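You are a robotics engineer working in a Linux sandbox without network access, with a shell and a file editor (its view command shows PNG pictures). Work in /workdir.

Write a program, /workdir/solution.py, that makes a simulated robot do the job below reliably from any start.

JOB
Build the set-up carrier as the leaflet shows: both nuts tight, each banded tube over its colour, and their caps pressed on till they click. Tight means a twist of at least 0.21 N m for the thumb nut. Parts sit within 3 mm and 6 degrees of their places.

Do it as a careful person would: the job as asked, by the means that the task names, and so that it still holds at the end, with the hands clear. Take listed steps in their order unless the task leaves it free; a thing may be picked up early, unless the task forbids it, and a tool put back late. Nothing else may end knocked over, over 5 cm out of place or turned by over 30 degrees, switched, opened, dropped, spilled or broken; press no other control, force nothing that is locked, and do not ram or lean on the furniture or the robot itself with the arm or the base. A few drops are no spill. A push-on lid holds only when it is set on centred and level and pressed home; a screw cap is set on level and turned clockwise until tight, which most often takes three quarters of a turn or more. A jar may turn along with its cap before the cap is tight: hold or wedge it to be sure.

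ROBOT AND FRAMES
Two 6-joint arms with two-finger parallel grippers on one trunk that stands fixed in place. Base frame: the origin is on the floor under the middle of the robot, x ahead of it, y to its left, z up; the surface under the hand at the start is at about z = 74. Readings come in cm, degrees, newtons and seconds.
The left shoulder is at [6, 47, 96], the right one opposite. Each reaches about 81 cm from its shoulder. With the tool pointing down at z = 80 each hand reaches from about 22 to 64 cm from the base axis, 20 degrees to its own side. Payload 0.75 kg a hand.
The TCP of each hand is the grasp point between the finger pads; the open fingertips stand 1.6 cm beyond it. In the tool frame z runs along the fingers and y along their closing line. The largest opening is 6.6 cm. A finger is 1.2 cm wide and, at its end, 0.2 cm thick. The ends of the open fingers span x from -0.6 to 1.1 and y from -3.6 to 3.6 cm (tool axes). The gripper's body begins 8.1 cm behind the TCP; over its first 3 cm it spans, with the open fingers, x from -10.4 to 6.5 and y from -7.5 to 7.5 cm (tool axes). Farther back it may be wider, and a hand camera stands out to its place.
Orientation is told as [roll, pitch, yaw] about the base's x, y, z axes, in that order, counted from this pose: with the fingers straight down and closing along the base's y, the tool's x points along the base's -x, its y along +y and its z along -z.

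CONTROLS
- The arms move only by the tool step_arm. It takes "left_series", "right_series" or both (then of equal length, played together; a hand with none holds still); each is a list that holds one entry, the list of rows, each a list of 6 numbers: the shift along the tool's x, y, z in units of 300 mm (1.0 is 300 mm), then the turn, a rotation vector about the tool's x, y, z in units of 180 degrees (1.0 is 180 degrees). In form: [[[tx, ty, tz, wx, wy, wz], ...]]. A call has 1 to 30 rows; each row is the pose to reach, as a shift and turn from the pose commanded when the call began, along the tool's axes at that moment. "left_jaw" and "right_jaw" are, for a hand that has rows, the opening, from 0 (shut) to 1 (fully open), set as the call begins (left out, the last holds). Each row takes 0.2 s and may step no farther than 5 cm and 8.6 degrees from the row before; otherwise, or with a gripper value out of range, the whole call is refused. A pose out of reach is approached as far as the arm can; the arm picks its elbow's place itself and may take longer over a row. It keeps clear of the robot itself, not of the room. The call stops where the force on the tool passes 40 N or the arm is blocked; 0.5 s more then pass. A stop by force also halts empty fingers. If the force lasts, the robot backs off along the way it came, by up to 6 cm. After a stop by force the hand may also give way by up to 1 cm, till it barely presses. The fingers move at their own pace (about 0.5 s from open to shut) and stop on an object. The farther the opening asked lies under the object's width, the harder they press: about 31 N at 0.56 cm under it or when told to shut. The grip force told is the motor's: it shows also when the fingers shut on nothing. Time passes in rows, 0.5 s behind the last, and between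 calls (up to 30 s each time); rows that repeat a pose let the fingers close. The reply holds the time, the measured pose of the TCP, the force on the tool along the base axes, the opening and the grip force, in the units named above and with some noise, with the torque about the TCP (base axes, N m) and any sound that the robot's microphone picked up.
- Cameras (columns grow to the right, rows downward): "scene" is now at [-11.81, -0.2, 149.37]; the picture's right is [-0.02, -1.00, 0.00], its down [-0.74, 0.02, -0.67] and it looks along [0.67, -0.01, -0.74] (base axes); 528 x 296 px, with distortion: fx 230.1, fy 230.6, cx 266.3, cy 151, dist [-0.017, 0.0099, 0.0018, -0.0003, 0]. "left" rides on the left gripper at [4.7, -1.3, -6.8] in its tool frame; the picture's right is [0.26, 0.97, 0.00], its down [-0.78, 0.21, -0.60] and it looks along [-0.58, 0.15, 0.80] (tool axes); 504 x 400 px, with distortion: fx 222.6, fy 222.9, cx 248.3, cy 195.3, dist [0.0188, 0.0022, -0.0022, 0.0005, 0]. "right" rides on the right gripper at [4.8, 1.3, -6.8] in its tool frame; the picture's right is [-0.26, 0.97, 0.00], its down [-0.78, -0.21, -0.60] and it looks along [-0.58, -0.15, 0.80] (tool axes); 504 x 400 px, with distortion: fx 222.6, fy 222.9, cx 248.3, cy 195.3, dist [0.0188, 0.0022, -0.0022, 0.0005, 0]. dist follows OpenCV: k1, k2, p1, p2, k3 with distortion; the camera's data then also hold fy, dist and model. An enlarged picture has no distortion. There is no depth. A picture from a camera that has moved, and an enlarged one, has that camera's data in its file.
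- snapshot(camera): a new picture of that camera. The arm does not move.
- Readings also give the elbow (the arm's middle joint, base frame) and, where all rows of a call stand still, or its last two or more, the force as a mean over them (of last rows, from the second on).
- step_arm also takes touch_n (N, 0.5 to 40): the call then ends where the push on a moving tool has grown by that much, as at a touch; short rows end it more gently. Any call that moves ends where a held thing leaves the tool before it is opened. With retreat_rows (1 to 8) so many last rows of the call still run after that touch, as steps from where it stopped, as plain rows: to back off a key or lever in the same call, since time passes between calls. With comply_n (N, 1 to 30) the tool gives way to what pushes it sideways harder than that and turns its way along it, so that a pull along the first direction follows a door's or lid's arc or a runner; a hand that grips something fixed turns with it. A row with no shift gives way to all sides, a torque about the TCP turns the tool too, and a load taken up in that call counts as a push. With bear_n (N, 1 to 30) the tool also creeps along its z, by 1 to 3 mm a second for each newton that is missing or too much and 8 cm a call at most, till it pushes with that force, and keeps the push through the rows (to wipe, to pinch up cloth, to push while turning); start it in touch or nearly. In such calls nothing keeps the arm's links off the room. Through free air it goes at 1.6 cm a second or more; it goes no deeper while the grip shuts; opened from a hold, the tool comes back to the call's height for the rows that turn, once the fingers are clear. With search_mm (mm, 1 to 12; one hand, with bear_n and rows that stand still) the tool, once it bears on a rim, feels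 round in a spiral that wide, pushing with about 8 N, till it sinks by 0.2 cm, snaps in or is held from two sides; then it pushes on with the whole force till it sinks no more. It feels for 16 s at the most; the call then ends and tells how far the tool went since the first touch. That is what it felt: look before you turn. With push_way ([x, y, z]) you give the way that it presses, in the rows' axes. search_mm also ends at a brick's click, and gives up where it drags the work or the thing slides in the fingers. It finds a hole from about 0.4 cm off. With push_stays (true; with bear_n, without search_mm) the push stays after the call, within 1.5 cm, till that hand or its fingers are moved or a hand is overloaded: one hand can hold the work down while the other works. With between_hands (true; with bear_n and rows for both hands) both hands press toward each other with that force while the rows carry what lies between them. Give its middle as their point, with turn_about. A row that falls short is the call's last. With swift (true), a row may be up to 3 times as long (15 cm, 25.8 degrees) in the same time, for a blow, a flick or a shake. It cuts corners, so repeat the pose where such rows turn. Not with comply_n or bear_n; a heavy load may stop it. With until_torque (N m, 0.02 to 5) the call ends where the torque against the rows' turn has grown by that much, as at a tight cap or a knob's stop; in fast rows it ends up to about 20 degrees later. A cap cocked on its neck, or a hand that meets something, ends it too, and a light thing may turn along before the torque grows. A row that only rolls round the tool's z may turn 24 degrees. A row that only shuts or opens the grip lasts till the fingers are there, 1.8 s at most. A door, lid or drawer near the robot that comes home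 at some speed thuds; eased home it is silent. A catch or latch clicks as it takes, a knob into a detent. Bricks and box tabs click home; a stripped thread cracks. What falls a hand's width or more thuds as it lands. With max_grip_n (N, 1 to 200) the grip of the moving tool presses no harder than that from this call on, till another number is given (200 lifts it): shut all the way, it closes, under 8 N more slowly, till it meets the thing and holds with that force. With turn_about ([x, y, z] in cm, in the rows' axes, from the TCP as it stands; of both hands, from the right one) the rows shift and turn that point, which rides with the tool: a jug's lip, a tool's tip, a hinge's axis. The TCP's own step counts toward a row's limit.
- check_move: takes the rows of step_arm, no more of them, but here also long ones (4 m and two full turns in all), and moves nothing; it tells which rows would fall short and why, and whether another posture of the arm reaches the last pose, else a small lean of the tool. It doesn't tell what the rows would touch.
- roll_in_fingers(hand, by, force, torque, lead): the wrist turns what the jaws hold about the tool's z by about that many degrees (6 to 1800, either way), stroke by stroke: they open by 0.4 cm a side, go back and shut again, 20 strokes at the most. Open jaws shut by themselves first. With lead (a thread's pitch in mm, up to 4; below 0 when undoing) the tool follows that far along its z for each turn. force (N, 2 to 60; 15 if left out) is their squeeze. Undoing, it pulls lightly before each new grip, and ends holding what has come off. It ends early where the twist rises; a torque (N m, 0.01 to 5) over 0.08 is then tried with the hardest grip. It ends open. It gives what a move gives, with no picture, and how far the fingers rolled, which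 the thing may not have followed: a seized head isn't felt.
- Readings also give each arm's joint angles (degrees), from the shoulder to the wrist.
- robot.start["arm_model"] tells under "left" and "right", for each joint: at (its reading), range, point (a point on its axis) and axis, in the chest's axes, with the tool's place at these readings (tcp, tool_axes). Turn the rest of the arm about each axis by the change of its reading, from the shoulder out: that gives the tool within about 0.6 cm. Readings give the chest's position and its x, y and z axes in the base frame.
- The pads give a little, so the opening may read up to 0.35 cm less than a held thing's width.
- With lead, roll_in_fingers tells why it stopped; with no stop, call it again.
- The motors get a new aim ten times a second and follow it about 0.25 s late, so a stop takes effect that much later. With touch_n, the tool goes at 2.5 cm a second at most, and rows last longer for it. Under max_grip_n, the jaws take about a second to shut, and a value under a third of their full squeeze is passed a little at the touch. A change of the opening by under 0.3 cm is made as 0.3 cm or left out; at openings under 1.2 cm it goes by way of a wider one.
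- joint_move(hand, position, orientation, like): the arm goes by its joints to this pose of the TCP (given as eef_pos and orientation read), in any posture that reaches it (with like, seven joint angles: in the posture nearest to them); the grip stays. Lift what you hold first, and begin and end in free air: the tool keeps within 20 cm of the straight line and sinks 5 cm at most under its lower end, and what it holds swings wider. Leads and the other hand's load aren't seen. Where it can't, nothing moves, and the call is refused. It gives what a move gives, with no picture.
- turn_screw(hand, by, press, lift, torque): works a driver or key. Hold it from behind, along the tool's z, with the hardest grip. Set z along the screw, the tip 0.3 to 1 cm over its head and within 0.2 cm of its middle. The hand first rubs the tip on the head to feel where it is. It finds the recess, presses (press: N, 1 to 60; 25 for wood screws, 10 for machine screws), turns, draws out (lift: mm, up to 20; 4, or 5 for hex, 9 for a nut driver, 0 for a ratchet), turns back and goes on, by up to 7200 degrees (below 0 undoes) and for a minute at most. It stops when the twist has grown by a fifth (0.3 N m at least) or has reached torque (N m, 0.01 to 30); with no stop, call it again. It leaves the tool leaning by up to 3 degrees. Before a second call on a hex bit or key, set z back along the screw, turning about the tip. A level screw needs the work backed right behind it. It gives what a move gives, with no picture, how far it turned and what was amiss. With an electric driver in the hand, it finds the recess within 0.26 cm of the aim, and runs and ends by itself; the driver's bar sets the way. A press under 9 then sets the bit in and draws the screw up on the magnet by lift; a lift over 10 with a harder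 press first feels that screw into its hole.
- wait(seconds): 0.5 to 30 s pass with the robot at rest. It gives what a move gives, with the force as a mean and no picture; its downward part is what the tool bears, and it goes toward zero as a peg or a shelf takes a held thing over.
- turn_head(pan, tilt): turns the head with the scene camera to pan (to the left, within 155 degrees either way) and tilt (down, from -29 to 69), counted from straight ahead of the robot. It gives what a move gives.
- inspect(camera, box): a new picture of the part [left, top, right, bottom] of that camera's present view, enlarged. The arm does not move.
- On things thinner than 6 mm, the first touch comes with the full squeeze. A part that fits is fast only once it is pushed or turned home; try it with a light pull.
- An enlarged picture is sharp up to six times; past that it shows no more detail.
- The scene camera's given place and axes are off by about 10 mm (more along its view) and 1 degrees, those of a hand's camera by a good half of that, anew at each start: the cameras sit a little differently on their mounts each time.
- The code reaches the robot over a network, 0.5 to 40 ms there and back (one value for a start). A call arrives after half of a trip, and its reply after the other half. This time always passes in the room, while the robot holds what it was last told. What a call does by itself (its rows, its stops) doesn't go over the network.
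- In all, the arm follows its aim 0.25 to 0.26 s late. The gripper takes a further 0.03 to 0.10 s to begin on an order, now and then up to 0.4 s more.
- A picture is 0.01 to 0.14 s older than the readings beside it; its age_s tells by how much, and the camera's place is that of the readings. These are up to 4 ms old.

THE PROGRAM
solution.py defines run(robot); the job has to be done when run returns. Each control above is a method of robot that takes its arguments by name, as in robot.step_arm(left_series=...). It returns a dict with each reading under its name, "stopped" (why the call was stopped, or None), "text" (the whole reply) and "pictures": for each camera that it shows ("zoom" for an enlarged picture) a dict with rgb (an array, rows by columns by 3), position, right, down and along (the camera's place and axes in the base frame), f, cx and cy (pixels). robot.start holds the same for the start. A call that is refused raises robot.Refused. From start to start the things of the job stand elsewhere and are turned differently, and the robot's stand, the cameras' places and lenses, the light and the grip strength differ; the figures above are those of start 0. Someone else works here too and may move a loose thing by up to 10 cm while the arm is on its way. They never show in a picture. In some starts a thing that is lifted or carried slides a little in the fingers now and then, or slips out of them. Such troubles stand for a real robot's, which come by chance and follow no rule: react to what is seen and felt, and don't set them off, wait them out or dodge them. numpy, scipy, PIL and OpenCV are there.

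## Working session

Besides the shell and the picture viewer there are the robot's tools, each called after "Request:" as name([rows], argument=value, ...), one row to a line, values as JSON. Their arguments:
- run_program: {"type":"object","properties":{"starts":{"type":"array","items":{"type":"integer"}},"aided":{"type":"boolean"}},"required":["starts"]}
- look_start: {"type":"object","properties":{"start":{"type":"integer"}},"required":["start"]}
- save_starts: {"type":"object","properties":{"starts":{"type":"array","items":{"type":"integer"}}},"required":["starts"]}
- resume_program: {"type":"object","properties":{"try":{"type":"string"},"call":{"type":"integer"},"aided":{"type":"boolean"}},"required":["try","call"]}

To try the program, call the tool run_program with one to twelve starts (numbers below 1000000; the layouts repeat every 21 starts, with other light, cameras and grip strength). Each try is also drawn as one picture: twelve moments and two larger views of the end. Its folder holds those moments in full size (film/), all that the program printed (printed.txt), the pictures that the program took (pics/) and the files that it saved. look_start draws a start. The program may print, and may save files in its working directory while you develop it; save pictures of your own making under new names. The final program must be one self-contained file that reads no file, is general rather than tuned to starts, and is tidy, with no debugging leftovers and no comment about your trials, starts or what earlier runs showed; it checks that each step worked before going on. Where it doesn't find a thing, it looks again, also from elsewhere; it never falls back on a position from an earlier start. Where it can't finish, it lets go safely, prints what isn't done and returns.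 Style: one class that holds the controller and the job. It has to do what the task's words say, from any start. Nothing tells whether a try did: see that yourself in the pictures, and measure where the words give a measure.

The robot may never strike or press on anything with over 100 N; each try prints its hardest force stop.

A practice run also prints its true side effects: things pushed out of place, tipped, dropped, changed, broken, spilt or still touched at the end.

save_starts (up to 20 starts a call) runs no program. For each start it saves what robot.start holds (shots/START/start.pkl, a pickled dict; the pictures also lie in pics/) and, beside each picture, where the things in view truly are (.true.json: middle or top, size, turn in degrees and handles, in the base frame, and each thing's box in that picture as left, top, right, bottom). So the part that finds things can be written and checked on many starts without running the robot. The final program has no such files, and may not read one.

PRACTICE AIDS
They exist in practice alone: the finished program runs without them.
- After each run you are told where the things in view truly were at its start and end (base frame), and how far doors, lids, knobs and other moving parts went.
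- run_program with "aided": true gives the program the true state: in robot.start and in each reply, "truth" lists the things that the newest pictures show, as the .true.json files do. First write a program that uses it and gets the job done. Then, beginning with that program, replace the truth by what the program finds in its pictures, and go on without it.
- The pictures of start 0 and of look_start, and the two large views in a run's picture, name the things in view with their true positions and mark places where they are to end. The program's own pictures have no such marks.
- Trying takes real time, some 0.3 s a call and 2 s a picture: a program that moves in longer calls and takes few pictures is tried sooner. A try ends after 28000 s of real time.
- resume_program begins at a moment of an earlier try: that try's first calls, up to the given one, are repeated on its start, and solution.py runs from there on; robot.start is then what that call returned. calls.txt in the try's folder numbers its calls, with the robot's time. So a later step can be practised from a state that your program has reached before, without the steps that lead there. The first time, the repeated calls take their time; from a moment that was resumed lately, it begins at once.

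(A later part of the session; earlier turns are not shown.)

```bash
cd /workdir && grep -v SAVED runs/014_start4/out.txt | cut -c1-300
```

```text
[-190 -180 -170 -160 -150 -140 -130 -120 -110 -100  -90  -80  -70  -60  -50  -40  -30  -20  -10    0   10   20   30   40   50   60   70   80   90  100  110  120] [0.27 0.37 0.36 0.08 0.08 0.35 0.86 1.29 1.29 1.29 1.29 1.29 1.29 1.29 0.91 0.38 0.09 0.07 0.32 0.36 0.29 0.17 0.32 0.72 1.28 1.29 1.29 1.
yaw -169.15 True
 191 t 251.0 [ 0.21 15.55  5.93] F [ 16.4 -10.3  -7.7] [0.23, 0.09, 0.14] o 2.7 30.0 
 192 t 252.5 [-0.07 15.47  5.93] F [ 14.9 -11.   -2.9] [-0.08, -0.05, 0.09] o 3.9 0.1 
NUT 193 [ 0.   15.49  3.92] ax[ 0.1 -0.1] t0 0.87 [([54.0, 14.5, 79.6], [78.8, 80.4], -99.0, 0)]
back 194 t 259.4 [ 0.27 15.34  6.05] F [ 8.5 -6.2 -2.8] [-0.06, -0.04, -0.11] o 3.9 0.0 
yaw -169.79 True
 198 t 268.8 [-0.32 15.44  5.78] F [11.7 -8.3 -5.3] [0.01, -0.07, 0.12] o 2.83 30.2 
 199 t 270.4 [-0.43 15.5   5.85] F [-1.9  0.7 -3.5] [-0.08, -0.07, 0.04] o 3.94 0.0 
  look 200 l 0.59/177 [-0.4 15.5  5.8] d [-0.01 -0.01 -0.02] [0.   0.02 0.01]
NUT 200 [-0.   15.49  3.86] ax[ 0.1 -0.2] t0 0.89 [([54.0, 14.5, 79.5], [78.7, 80.3], 88.0, 0)]
back 201 t 277.1 [ 0.24 15.31  5.94] F [12.1 -8.4 -3.4] [0.03, 0.02, -0.11] o 3.94 0.0 
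yaw -169.4 True
 204 t 287.9 [-0.29 15.41  5.92] F [ 14.5 -11.3  -1. ] [0.13, 0.12, 0.15] o 2.9 29.6 
 205 t 289.4 [-0.3  15.42  5.96] F [ 2.6 -2.7 -2.5] [-0.03, -0.09, 0.08] o 3.9 0.0 
NUT 206 [-0.  15.5  3.8] ax[ 0.2 -0.3] t0 0.87 [([54.0, 14.5, 79.5], [78.7, 80.3], -81.0, 0)]
back 207 t 296.1 [ 0.24 15.36  5.76] F [10.1 -7.5 -3.2] [0.07, 0.06, -0.05] o 3.9 0.0 
yaw -169.29 True
 210 t 307.3 [-0.42 15.4   5.84] F [ 14.4 -11.   -0.9] [0.16, 0.18, 0.15] o 2.86 29.7 
 211 t 308.8 [-0.43 15.42  5.88] F [ 0.4 -0.5 -3.6] [-0.03, -0.07, 0.11] o 3.86 0.1 
NUT 212 [-0.   15.49  3.73] ax[ 0.  -0.2] t0 0.86 [([54.0, 14.5, 79.4], [78.6, 80.2], 110.0, 0)]
back 213 t 315.6 [ 0.27 15.32  5.92] F [12.4 -7.9 -2.3] [-0.02, -0.07, -0.13] o 3.86 0.1 
yaw -169.38 True
 216 t 326.0 [-0.24 15.42  5.63] F [ 14.7 -10.2  -3.1] [0.16, 0.15, 0.15] o 2.7 30.1 
 217 t 327.5 [-0.24 15.49  5.66] F [ 1.5 -0.4 -3.4] [-0.02, -0.11, 0.01] o 3.9 0.1 
NUT 218 [ 0.   15.49  3.66] ax[ 0.1 -0.3] t0 0.87 [([54.0, 14.5, 79.4], [78.6, 80.2], -58.0, 0)]
back 219 t 334.4 [ 0.27 15.48  5.7 ] F [ 2.7 -1.9 -3.3] [-0.01, 0.05, -0.07] o 3.9 0.2 
yaw -169.47 True
 221 t 342.5 [-0.46 15.39  5.63] F [ 2.  -1.4 -0.2] [0.06, -0.08, 0.08] o 2.69 30.5 
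 222 t 344.0 [-0.36 15.41  5.68] F [ 7.2 -5.4 -3. ] [0.05, 0.11, 0.1] o 3.89 0.1 
NUT 223 [-0.   15.5   3.63] ax[-0.  -0.2] t0 0.85 [([54.0, 14.5, 79.3], [78.5, 80.1], 123.0, 0)]
back 224 t 350.8 [ 0.35 15.42  5.67] F [ 17.4 -11.   -2.3] [0.07, 0.0, -0.1] o 3.89 0.0 
yaw -169.37 True
 226 t 360.9 [-0.38 15.39  5.63] F [ 0.5 -0.7 -0.3] [-0.08, -0.12, 0.11] o 2.82 29.8 
 227 t 362.4 [-0.4  15.42  5.67] F [-0.4 -0.6 -3.5] [-0.02, -0.1, 0.07] o 3.9 0.0 
NUT 228 [-0.   15.5   3.57] ax[ 0.1 -0.2] t0 0.83 [([54.0, 14.5, 79.2], [78.4, 80.0], -49.0, 0)]
back 229 t 369.1 [ 0.33 15.45  5.62] F [ 9.7 -8.  -3.5] [-0.06, -0.08, -0.07] o 3.9 0.0 
yaw -169.28 True
 231 t 379.6 [-0.35 15.4   5.6 ] F [ 8.  -6.   0.4] [-0.01, -0.13, 0.09] o 2.9 29.6 
 232 t 381.1 [-0.24 15.38  5.56] F [ 9.4 -6.8 -2.7] [-0.03, -0.11, 0.05] o 3.9 0.0 
NUT 233 [ 0.   15.49  3.49] ax[ 0.  -0.3] t0 0.86 [([54.0, 14.5, 79.2], [78.4, 80.0], 142.0, 0)]
back 234 t 387.8 [ 0.26 15.5   5.55] F [ 16.8 -13.   -2.6] [0.08, 0.05, -0.1] o 3.9 0.0 
yaw -169.37 True
 236 t 397.9 [-0.3  15.39  5.5 ] F [10.7 -8.5  0.2] [0.07, 0.07, 0.09] o 2.88 30.3 
 237 t 399.4 [-0.29 15.4   5.52] F [11.1 -8.7 -3.4] [0.06, -0.02, 0.04] o 3.87 0.1 
NUT 238 [ 0.   15.49  3.45] ax[ 0.1 -0.4] t0 0.86 [([54.0, 14.5, 79.1], [78.3, 79.9], -28.0, 0)]
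back 239 t 406.2 [ 0.37 15.38  5.55] F [10.3 -6.6 -3.5] [-0.01, -0.05, -0.08] o 3.87 0.0 
yaw -169.47 True
 243 t 417.3 [-0.36 15.4   5.51] F [ 9.2 -6.9  0.7] [-0.09, -0.16, 0.15] o 2.7 30.3 
 244 t 418.8 [-0.35 15.4   5.55] F [ 1.3 -0.7 -2.9] [-0.04, -0.08, 0.07] o 3.9 0.0 
  look 245 l 0.59/163 [-0.4 15.4  5.6] d [-0.01 -0.01  0.  ] [-0.01  0.01 -0.  ]
NUT 245 [ 0.   15.49  3.39] ax[ 0.  -0.1] t0 0.84 [([54.0, 14.5, 79.1], [78.3, 79.9], 168.0, 0)]
back 246 t 425.5 [ 0.09 15.55  5.31] F [-2.3  1.9 -3.7] [-0.01, -0.03, -0.1] o 3.9 0.0 
yaw -169.38 True
 250 t 436.2 [-0.43 15.38  5.4 ] F [ 4.4 -4.2  0.4] [-0.04, -0.2, 0.13] o 2.69 29.8 
 251 t 437.7 [-0.28 15.37  5.42] F [ 4.9 -3.5 -2.7] [0.04, 0.08, 0.13] o 3.89 0.2 
NUT 252 [ 0.   15.49  3.32] ax[ 0.1 -0.2] t0 0.84 [([54.0, 14.5, 79.0], [78.2, 79.8], -11.0, 0)]
back 253 t 444.6 [ 0.24 15.37  5.41] F [-0.2  0.8 -2.8] [-0.03, -0.07, -0.12] o 3.89 0.1 
yaw -169.35 True
 256 t 453.8 [-0.35 15.39  5.33] F [13.8 -9.9 -2. ] [0.06, -0.01, 0.15] o 2.8 30.1 
 257 t 455.3 [-0.33 15.39  5.36] F [ 4.9 -3.4 -2.8] [-0.01, -0.03, 0.03] o 3.9 0.0 
NUT 258 [ 0.   15.49  3.26] ax[ 0.1 -0.3] t0 0.86 [([54.0, 14.5, 78.9], [78.1, 79.7], 176.0, 0)]
back 259 t 462.0 [ 0.23 15.45  5.18] F [11.9 -7.7 -3.5] [0.0, -0.06, -0.09] o 3.9 0.0 
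real 702.49 cpu 4.07 calls 260
```

```bash
cd /workdir && ls && wc -l src/*.py && cat mk.sh && cat src/a_head.py
```

```text
__pycache__
dev
lay.py
mk.sh
mont.py
pics
rp.py
runs
shots
solution.py
src
start0
v
  434 src/a_head.py
  410 src/b_core.py
  165 src/c_parts.py
  234 src/d_grasp.py
   58 src/e_job.py
    9 src/x1.py
   22 src/x2.py
   15 src/x3.py
   14 src/x4.py
   17 src/x5.py
   84 src/z_dev.py
 1462 total
cd /workdir/src; if [ -n "$1" ]; then cat [a-h]_*.py z_dev.py $1.py > ../solution.py; else cat [a-h]_*.py > ../solution.py; fi; python3 -m py_compile ../solution.py
"""Builds the set-up carrier: cups, keeper plate, thumb nuts, tubes, caps.

Lengths are in cm and poses are 4 x 4 matrices. The working frame lies on the kit
board under the middle of the carrier: x away from the robot, y to the left, z up.
Every picture is matched to the kit's edges, which keeps each arm's calibration up
to date, and every part is measured where it lies, in the fingers and in its place.
"""
from types import SimpleNamespace as Bag

import cv2
import numpy as np
from scipy.spatial import ConvexHull
from scipy.spatial.transform import Rotation

DEG = np.pi / 180
X, Y, Z = np.eye(3)
DOWN = np.diag([-1.0, 1.0, -1.0])
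JOINTS = [0, 1, 3, 4, 5, 6]
UPPER_ARM, FOREARM, HAND, ELBOW_KINK = 30.59, 30.0, 20.0, 11.31 * DEG

BOARD_HEIGHT, TABLE, BED, COLLAR, STUD_TOP, TUBE_SEAT = 74.9, -0.9, 1.8, 2.65, 5.0, 2.8
BOARD = (-21.5, 11.5, -35.0, 35.0)
PINS = (9.3, 3.1, -3.1, -9.3)
STUDS = (15.5, -15.5)
HOLDERS = ((-1.5, -23.5), (-1.5, -30.5), (6.5, -23.5), (6.5, -30.5))
PLATE_REST = (-13.5, 0.0, 1.4)
PLATE_SIZE = (-2.8, 2.8, -17.0, 17.0, 0.0, 0.6)

# Round parts: a stack of drums (radius, foot, top) and further rings (radius, height).
SHAPES = {
    "cup": Bag(drums=((2.5, 0, 0.6), (2.0, 0.6, 5.3), (1.8, 5.3, 5.5)),
               rings=((1.3, 5.3), (1.5, 5.5)), rough=0.0),
    "nut": Bag(drums=((1.44, 0.3, 1.6),), rings=((0.43, 1.6),), rough=0.08),
    "cap": Bag(drums=((1.4, 0, 0.2), (1.33, 0.2, 1.28), (1.22, 1.28, 1.4)), rings=(), rough=0.0),
    "tube": Bag(drums=((1.25, 0.2, 5.75), (1.26, 5.75, 8.25), (1.25, 8.25, 8.8), (1.03, 8.8, 11.0)),
                rings=(), rough=0.0),
    "pin": Bag(drums=((0.7, 0, 0.5), (0.5, 0.5, 0.7)), rings=(), rough=0.0),
    "stud": Bag(drums=((1.2, 0, 0.85), (0.4, 0.85, 3.12)), rings=(), rough=0.0),
}

# How parts are held: heights of the pads' middle on the part, its width, and the tilt from which it rights itself.
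HOLDS = {
    "cup": Bag(levels=(3.8, 4.5), width=4.0, rock=12),
    "nut": Bag(levels=(1.0, 1.2, 1.4), width=2.9, rock=25),
    "cap": Bag(levels=(0.85, 1.05, 1.25), width=2.7, rock=25),
    "tube": Bag(levels=(7.2, 8.2), width=2.5, rock=0),
    "plate": Bag(width=5.6),
}
PAD = np.array([0.3, 0.0, 1.0])
LEANS = (-75, -60, -45, -30, -20, -10, 0, 8, 16, 23, 29, 34, 39, 46, 54, 64, 75)

# Cross-sections of a finger in the tool frame: z, x from, x to, outwards from, outwards to.
FINGER = ((1.5, -0.13, 0.86, 0.0, 0.17), (-3.4, -1.9, 1.85, 0.48, 2.35),
          (-5.3, -2.7, 3.0, 0.65, 2.8), (-8.1, -2.7, 2.9, 0.65, 2.8))


def unit(v):
    return v / (np.linalg.norm(v, axis=-1, keepdims=True) + 1e-12)


def length(v):
    return float(np.linalg.norm(v))


def ramp(v, low, high):
    return np.clip((v - low) / (high - low), 0, 1)


def turn(w):
    return cv2.Rodrigues(np.asarray(w, float))[0]


def frame(place=(0, 0, 0), axes=np.eye(3)):
    pose = np.eye(4)
    pose[:3, :3], pose[:3, 3] = axes, place
    return pose


def inverse(pose):
    return frame(-pose[:3, :3].T @ pose[:3, 3], pose[:3, :3].T)


def apply(pose, points):
    return np.asarray(points) @ pose[:3, :3].T + pose[:3, 3]


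def shifted(pose, by):
    return frame(pose[:3, 3] + by, pose[:3, :3])


def nudged(pose, twist):
    return frame(pose[:3, 3] + twist[:3], turn(twist[3:]) @ pose[:3, :3])


def gap(to, start):
    """The shift and rotation vector that lead from one pose to another."""
    return np.r_[to[:3, 3] - start[:3, 3], Rotation.from_matrix(to[:3, :3] @ start[:3, :3].T).as_rotvec()]


def squared(axes):
    u, _, vt = np.linalg.svd(axes)
    return u @ vt


def tilt(pose):
    return float(np.arccos(np.clip(pose[2, 2], -1, 1))) / DEG


def upright(axis):
    """The smallest rotation that takes z to the given axis."""
    hinge = np.cross(Z, axis)
    return turn((unit(hinge) if length(hinge) > 1e-6 else X) * np.arctan2(length(hinge), axis[2]))


def leaning(yaw, lean):
    """Tool axes with the fingers leaning out along the yaw, both in degrees."""
    return turn(Z * yaw * DEG) @ turn(-Y * lean * DEG) @ DOWN


def firmness(axes, place, angle):
    """Information matrix of a pose, from its spreads (cm, degrees) along the given axes."""
    both = np.kron(np.eye(2), axes)
    return both @ np.diag(np.r_[np.ones(3) * place, np.ones(3) * angle * DEG] ** -2.0) @ both.T


def ground(x, y):
    return np.where((x > BOARD[0]) & (x < BOARD[1]) & (np.abs(y) < BOARD[3]), 0.0, TABLE)


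def height(kind):
    return SHAPES[kind].drums[-1][2]


def middle(part):
    return apply(part.pose, Z * (0.3 if part.kind == "plate" else height(part.kind) / 2))


# Edge samples are rows of: point (3), step to the next sample (3), weight, roughness.

def line(a, b, weight=1.0, step=0.4):
    a, b = np.array(a, float), np.array(b, float)
    n = max(2, int(length(b - a) / step))
    rows = np.zeros((n, 8))
    rows[:, :3], rows[:, 3:6], rows[:, 6] = a + np.outer((np.arange(n) + 0.5) / n, b - a), (b - a) / n, weight
    return rows


def ring(x, y, z, radius, rough=0.0):
    n = int(16 + 16 * radius)
    a = np.arange(n) * 2 * np.pi / n
    c, s = radius * np.cos(a), radius * np.sin(a)
    rows = np.zeros((n, 8))
    rows[:, 0], rows[:, 1], rows[:, 2] = x + c, y + s, z
    rows[:, 3], rows[:, 4], rows[:, 6], rows[:, 7] = -s * 2 * np.pi / n, c * 2 * np.pi / n, 1, rough
    return rows


def oblong(x0, x1, y0, y1, z, eye=None):
    """A level outline. Seen from an eye, the rims over visible walls count less."""
    walls = [False] * 4 if eye is None else [eye[1] < y0, eye[0] > x1, eye[1] > y1, eye[0] < x0]
    corners = [(x0, y0, z), (x1, y0, z), (x1, y1, z), (x0, y1, z), (x0, y0, z)]
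    return np.vstack([line(corners[i], corners[i + 1], 0.2 if walls[i] else 1.0) for i in range(4)])


def moved(pose, rows):
    return np.c_[apply(pose, rows[:, :3]), rows[:, 3:6] @ pose[:3, :3].T, rows[:, 6:]]


def part_edges(kind, pose, eye):
    eye = apply(inverse(pose), eye)
    if kind == "plate":
        rows = [oblong(-2.78, 2.78, -16.98, 16.98, 0.6, eye)]
        rows += [ring(0, y, 0.6, 2.07) for y in PINS] + [ring(0, y, 0.6, 0.47) for y in STUDS]
        return moved(pose, np.vstack(rows))
    shape = SHAPES[kind]
    rows = [ring(0, 0, z, r) for r, z in shape.rings]
    for i, (r, z0, z1) in enumerate(shape.drums):
        if i == 0 or r > shape.drums[i - 1][0] + 0.05:
            rows.append(ring(0, 0, z0, r, shape.rough))
        rows.append(ring(0, 0, z1, r, shape.rough))
        if z1 - z0 > 0.3 and length(eye[:2]) > r:
            for side in (1, -1):
                a = np.arctan2(eye[1], eye[0]) + side * np.arccos(r / length(eye[:2]))
                foot = r * np.array([np.cos(a), np.sin(a), 0])
                rows.append(line(foot + z0 * Z, foot + z1 * Z, step=0.25))
                rows[-1][:, 7] = shape.rough
    return moved(pose, np.vstack(rows))


def filling(kind):
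    """Points that fill an upright part, from its centre."""
    radius = max(SHAPES[kind].drums, key=lambda drum: drum[2] - drum[1])[0]
    return np.vstack([ring(0, 0, z * height(kind), r * radius)[::k, :3]
                      for z in (-0.4, 0, 0.4) for r, k in ((0.9, 3), (0.5, 5))])


def finger_edges(opening):
    rows = []
    for side in (1, -1):
        near, far, back, outer, inner = (
            np.array([x, side * (opening / 2 + out), z]) for x, out, z in (
                (0.864, -0.01, 1.46), (-0.129, -0.01, 1.427), (0.864, 0.16, 1.46),
                (1.649, 1.939, -2.5), (-2.447, 0.638, -5.0)))
        rows += [line(near, far, step=0.08)[2:-2], line(back, outer, step=0.2)[1:], line(far, inner, step=0.3)[1:]]
    return np.vstack(rows)


# Solids are drums (radius, foot, top) or convex bodies (planes), each in a frame of its own.

def block(x0, x1, y0, y1, z0, z1, pose=np.eye(4)):
    planes = np.c_[np.vstack([-np.eye(3), np.eye(3)]), [x0, y0, z0, -x1, -y1, -z1]]
    corners = apply(pose, [(x, y, z) for x in (x0, x1) for y in (y0, y1) for z in (z0, z1)])
    return Bag(into=inverse(pose), planes=planes, drum=None, low=corners.min(0), high=corners.max(0))


def part_solids(kind, pose):
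    if kind == "plate":
        return [Bag(holes=True, **vars(block(*PLATE_SIZE, pose)))]
    solids = [block(-r, r, -r, r, z0, z1, pose) for r, z0, z1 in SHAPES[kind].drums]
    for solid in solids:
        solid.drum, solid.planes = -solid.planes[0, 3], solid.planes[[2, 5]]
    return solids


def finger_corners(opening, side):
    return np.array([[(x, side * (opening / 2 + out), z) for x in (x0, x1) for out in (u0, u1)]
                     for z, x0, x1, u0, u1 in FINGER])


def finger_solids(tool, opening):
    solids = []
    for side in (1, -1):
        corners = finger_corners(opening, side)
        for piece, margin in ((corners[:2], 0.1), (corners[1:], 0.2)):
            planes = np.unique(ConvexHull(piece.reshape(-1, 3)).equations.round(5), axis=0)
            solids.append(Bag(into=inverse(tool), planes=planes - [0, 0, 0, margin], drum=None))
    return solids


def hand_balls(opening, sign):
    """Balls (x, y, z, radius) that cover the hand in the tool frame."""
    balls = [(5.3, -1.4 * sign, -7.5, 1.9), (0, 0, -13, 3.8), (0, 0, -17, 3.8), (0, 0, -20, 3.8)]
    balls += [(x, y, -9.4, 1.7) for x in (-1.8, 0, 1.8) for y in np.linspace(-6.4, 6.4, 8)]
    balls += [(x, y, z, 1.9) for x in (-7.5, -10.5) for y in (-1, 1) for z in (-11.3, -13.5)]
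    for side in (1, -1):
        corners = finger_corners(opening, side)
        for i, n in enumerate((7, 2, 2)):
            for t in np.arange(n) / n:
                level = corners[i] * (1 - t) + corners[i + 1] * t
                balls += [(*p, 0.13 - 0.03 * p[2]) for p in np.vstack([level, (level[:2] + level[2:]) / 2])]
    return np.array(balls)


def pierced(solids, points, eye, beyond=False, inset=0.03):
    """Whether the lines from the points to the eye, or on beyond the points, cross a solid."""
    hit = np.zeros(len(points), bool)
    for solid in solids:
        p = apply(solid.into, points)
        d = apply(solid.into, eye) - p
        rate = d @ solid.planes[:, :3].T + 1e-12
        t = -(p @ solid.planes[:, :3].T + solid.planes[:, 3] + inset) / rate
        enter = np.maximum(np.where(rate < 0, t, -9).max(1), -9 if beyond else 0)
        leave = np.minimum(np.where(rate > 0, t, 9).min(1), 1)
        if solid.drum:
            a, b = (d[:, :2] ** 2).sum(1) + 1e-12, (p[:, :2] * d[:, :2]).sum(1)
            root = np.sqrt(np.maximum(b * b - a * ((p[:, :2] ** 2).sum(1) - (solid.drum - inset) ** 2), 0))
            enter, leave = np.maximum(enter, (-b - root) / a), np.minimum(leave, (root - b) / a)
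        if hasattr(solid, "holes"):
            ends = np.stack([p + d * enter[:, None], p + d * leave[:, None]])
            leave[(np.hypot(ends[..., :1], ends[..., 1:2] - PINS) < 2.04).all(0).any(1)] = -99
        hit |= enter < leave
    return hit


def distance(solids, points, most=6.0):
    least = np.full(points.shape[:-1], most)
    x, y, z = np.moveaxis(points, -1, 0).copy()
    for solid in solids:
        low, high = solid.low - most, solid.high + most
        near = (x > low[0]) & (x < high[0]) & (y > low[1]) & (y < high[1]) & (z < high[2])
        p = apply(solid.into, points[near])
        out = solid.planes[:, :3] @ p.T + solid.planes[:, 3:]
        if solid.drum:
            out = np.vstack([out, np.hypot(p[:, 0], p[:, 1]) - solid.drum])
        least[near] = np.minimum(least[near], np.linalg.norm(np.maximum(out, 0), axis=0) + np.minimum(out.max(0), 0))
    return least


# Pictures.

def make_view(picture):
    rgb = cv2.GaussianBlur(picture["rgb"].astype(np.float32), (0, 0), 0.7)
    r, g, b = np.moveaxis(rgb, 2, 0)
    axes = squared(np.stack([picture[k] for k in ("right", "down", "along")], 1))
    return Bag(rgb=rgb, layers=np.dstack([(r + g + b) / 3, 1.5 * (r - g), 1.5 * (b - (r + g) / 2)]),
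               pose=frame(picture["position"], axes), size=np.array(rgb.shape[1::-1]),
               focal=np.array([picture["f"], picture.get("fy", picture["f"])]),
               centre=np.array([picture["cx"], picture["cy"]]),
               dist=np.array(picture.get("dist", np.zeros(5)), float), fingers=[], tints={}, balance=np.ones(3))


def project(view, points):
    """Pixels of points, and whether they are in the picture."""
    c = (points - view.pose[:3, 3]) @ view.pose[:3, :3]
    depth = np.maximum(c[..., 2], 0.5)
    x, y = c[..., 0] / depth, c[..., 1] / depth
    k1, k2, p1, p2 = view.dist[:4]
    r = np.minimum(x * x + y * y, 4)
    g = 1 + k1 * r + k2 * r * r
    uv = np.stack([x * g + 2 * p1 * x * y + p2 * (r + 2 * x * x),
                   y * g + 2 * p2 * x * y + p1 * (r + 2 * y * y)], -1) * view.focal + view.centre
    return uv, (c[..., 2] > 1.5) & (r < 4) & ((uv > 3) & (uv < view.size - 4)).all(-1)


def pixels(image, uv):
    u, v = np.moveaxis(np.rint(uv).astype(int), -1, 0)
    return image[np.clip(v, 0, image.shape[0] - 1), np.clip(u, 0, image.shape[1] - 1)]


def tint(view, kind):
    """How well each pixel has the colour of this kind of part, from 0 to 1."""
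    if kind not in view.tints:
        r, g, b = np.moveaxis(view.rgb * view.balance, 2, 0)
        hue = (g - b) / np.maximum(r - b, 1)
        if kind == "cap":
            share = ramp((r - g) / (r + 20), 0.2, 0.34) * ramp(hue, 0.34, 0.22)
        elif kind == "tube":
            share = ramp(np.maximum(r, b) / np.median(g), 0.65, 0.4)
        else:
            share = ramp((r - b) / (r + 15), 0.3, 0.48) * ramp(hue, 0.35, 0.5)
        if kind == "nut":
            v, u = np.indices(r.shape)
            rays = np.dstack([(np.dstack([u, v]) - view.centre) / view.focal, np.ones(r.shape)]) @ view.pose[:3, :3].T
            x, y, _ = np.moveaxis(view.pose[:3, 3] - rays * view.pose[2, 3] / np.minimum(rays[..., 2:], -0.01), 2, 0)
            board = (x > BOARD[0] + 0.3) & (x < BOARD[1] - 0.3) & (np.abs(y) < BOARD[3] - 0.3)
            yellow = np.minimum(r - b, view.rgb[..., 0] - view.rgb[..., 2])
            share = np.maximum(share, board * ramp(view.rgb[..., :2].min(2), 205, 230) * ramp(yellow, 14, 26))
        view.tints[kind] = share.astype(np.float32)
    return view.tints[kind]


def silhouette(view, kind, pose, grow=0.0):
    mask = np.zeros(view.size[::-1], np.uint8)
    for r, z0, z1 in SHAPES[kind].drums:
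        points = apply(pose, np.vstack([ring(0, 0, z, r + grow)[:, :3] for z in (z0 - grow, z1 + grow)]))
        uv, inside = project(view, points)
        if inside.any():
            cv2.fillConvexPoly(mask, cv2.convexHull(np.rint(np.clip(uv, -3000, 3000)).astype(np.int32)), 1)
    return mask > 0


def match_edges(view, rows, span, pivot, layers=None):
    """Seeks an edge across each sample. Gives the Jacobian for a twist about the pivot,
    the offsets and their tolerance in pixels, the samples' weights and the edges' clearness."""
    uv, inside = project(view, rows[:, :3])
    rows, uv = rows[inside], uv[inside]
    if not len(rows):
        return np.zeros((0, 10))
    along = project(view, rows[:, :3] + 0.05 * rows[:, 3:6])[0] - uv
    weight = rows[:, 6] * np.minimum(np.linalg.norm(along, axis=1) * 4, 1.5)
    normal = unit(along)[:, ::-1] * [1, -1]
    pace = 0.5 if span < 7 else 1.0
    t = np.arange(-span - 1, span + 1.01, pace)
    grid = (uv[:, None] + normal[:, None] * t[:, None]).astype(np.float32)
    profile = np.atleast_3d(cv2.remap(view.layers if layers is None else layers, grid, None, cv2.INTER_CUBIC,
                                      borderMode=cv2.BORDER_REPLICATE))
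    slope = np.linalg.norm(profile[:, 2:] - profile[:, :-2], axis=2) / (2 * pace)
    before, here, after, t = slope[:, :-2], slope[:, 1:-1], slope[:, 2:], t[2:-2]
    peak = here * ((here >= before) & (here > after))
    best = np.arange(len(rows)), (np.sqrt(peak) * np.exp(-(t / span) ** 2)).argmax(1)
    offset = t[best[1]] + 0.5 * pace * np.clip(
        (before - after)[best] / np.minimum((before - 2 * here + after)[best], -1e-6), -1, 1)
    c = (rows[:, :3] - view.pose[:3, 3]) @ view.pose[:3, :3]
    scale = view.focal[0] / c[:, 2]
    pull = np.c_[normal, -(normal * c[:, :2]).sum(1) / c[:, 2]] * scale[:, None] @ view.pose[:3, :3].T
    return np.c_[pull, np.cross(rows[:, :3] - pivot, pull), offset, 0.3 * span + rows[:, 7] * scale,
                 weight, ramp(peak[best], 1.5, 5.5)]


def solve_edges(matches, prior, pull):
    """The robust twist that lays the samples on their edges, given a prior that pulls by a twist."""
    jac, (offset, tolerance, weight, clear) = matches[:, :6], matches[:, 6:].T
    twist = np.zeros(6)
    for loose in (2.5, 1.5, 1, 1):
        miss = (offset - jac @ twist) / tolerance
        w = weight * clear / (1 + (miss / loose) ** 2) ** 2 / (1.5 * tolerance) ** 2
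        info = jac.T @ (jac * w[:, None])
        twist = np.linalg.solve(info + prior, jac.T @ (w * offset) + prior @ pull)
    found = float((weight * clear * np.exp(-0.5 * miss ** 2)).sum())
    return Bag(twist=twist, info=info, found=found, sought=float(weight.sum()), share=found / (weight.sum() + 3))


# Arms.

def chain(arm, q):
    """The tool's pose and its Jacobian at these joint angles."""
    pose, axes, points = np.eye(4), np.zeros((6, 3)), np.zeros((6, 3))
    for i in range(6):
        axes[i], points[i] = pose[:3, :3] @ arm.axes[i], apply(pose, arm.points[i])
        r = turn(arm.axes[i] * (q[i] - arm.zero[i]))
        pose = pose @ frame(arm.points[i] - r @ arm.points[i], r)
    pose = pose @ arm.tool
    return pose, np.vstack([np.cross(axes, pose[:3, 3] - points).T, axes.T])


def lag(q, way=0.0):
    """How far joints that came this way rest beyond their command, by sag and friction."""
    reach = UPPER_ARM * np.sin(q[1] + ELBOW_KINK) + FOREARM * np.sin(q[1] + q[2])
    sag, friction = [0, 0.0265 * reach, 0.012 * reach, 0, 0.25, 0], [0.22, 0.0155 * reach, 0.3, 0.08, 0.1, 0.15]
    return (np.array(sag) - np.array(friction) * way) * DEG


def polish(arm, pose, q):
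    for _ in range(3):
        now, jac = chain(arm, q)
        jac[3:] *= HAND
        q = q + np.linalg.solve(jac.T @ jac + 0.05 * np.eye(6), jac.T @ (gap(pose, now) * np.repeat([1, HAND], 3)))
    return q


def angles(arm, pose):
    """Joint angles that bring the tool to a pose of the base frame, or as near as the arm reaches."""
    wrist = pose[:3, 3] - HAND * pose[:3, 2] - arm.points[1]
    d = np.clip(length(wrist), 10, UPPER_ARM + FOREARM - 0.06)
    pose = shifted(pose, unit(wrist) * (d - length(wrist)))
    rise = np.arcsin(unit(wrist)[2]) + np.arccos((UPPER_ARM ** 2 + d * d - FOREARM ** 2) / (2 * UPPER_ARM * d))
    bend = np.arccos((d * d - UPPER_ARM ** 2 - FOREARM ** 2) / (2 * UPPER_ARM * FOREARM))
    heading = np.arctan2(wrist[1], wrist[0])
    forearm = turn(Z * heading) @ turn(Y * (np.pi / 2 - rise + bend))
    twist, pitch, roll = Rotation.from_matrix(forearm.T @ pose[:3, :3]).as_euler("ZYZ")
    q = np.array([heading, np.pi / 2 - rise - ELBOW_KINK, bend + ELBOW_KINK, twist, pitch, roll])
    return polish(arm, pose, q * [-arm.sign, 1, 1, -arm.sign, 1, -arm.sign])
```

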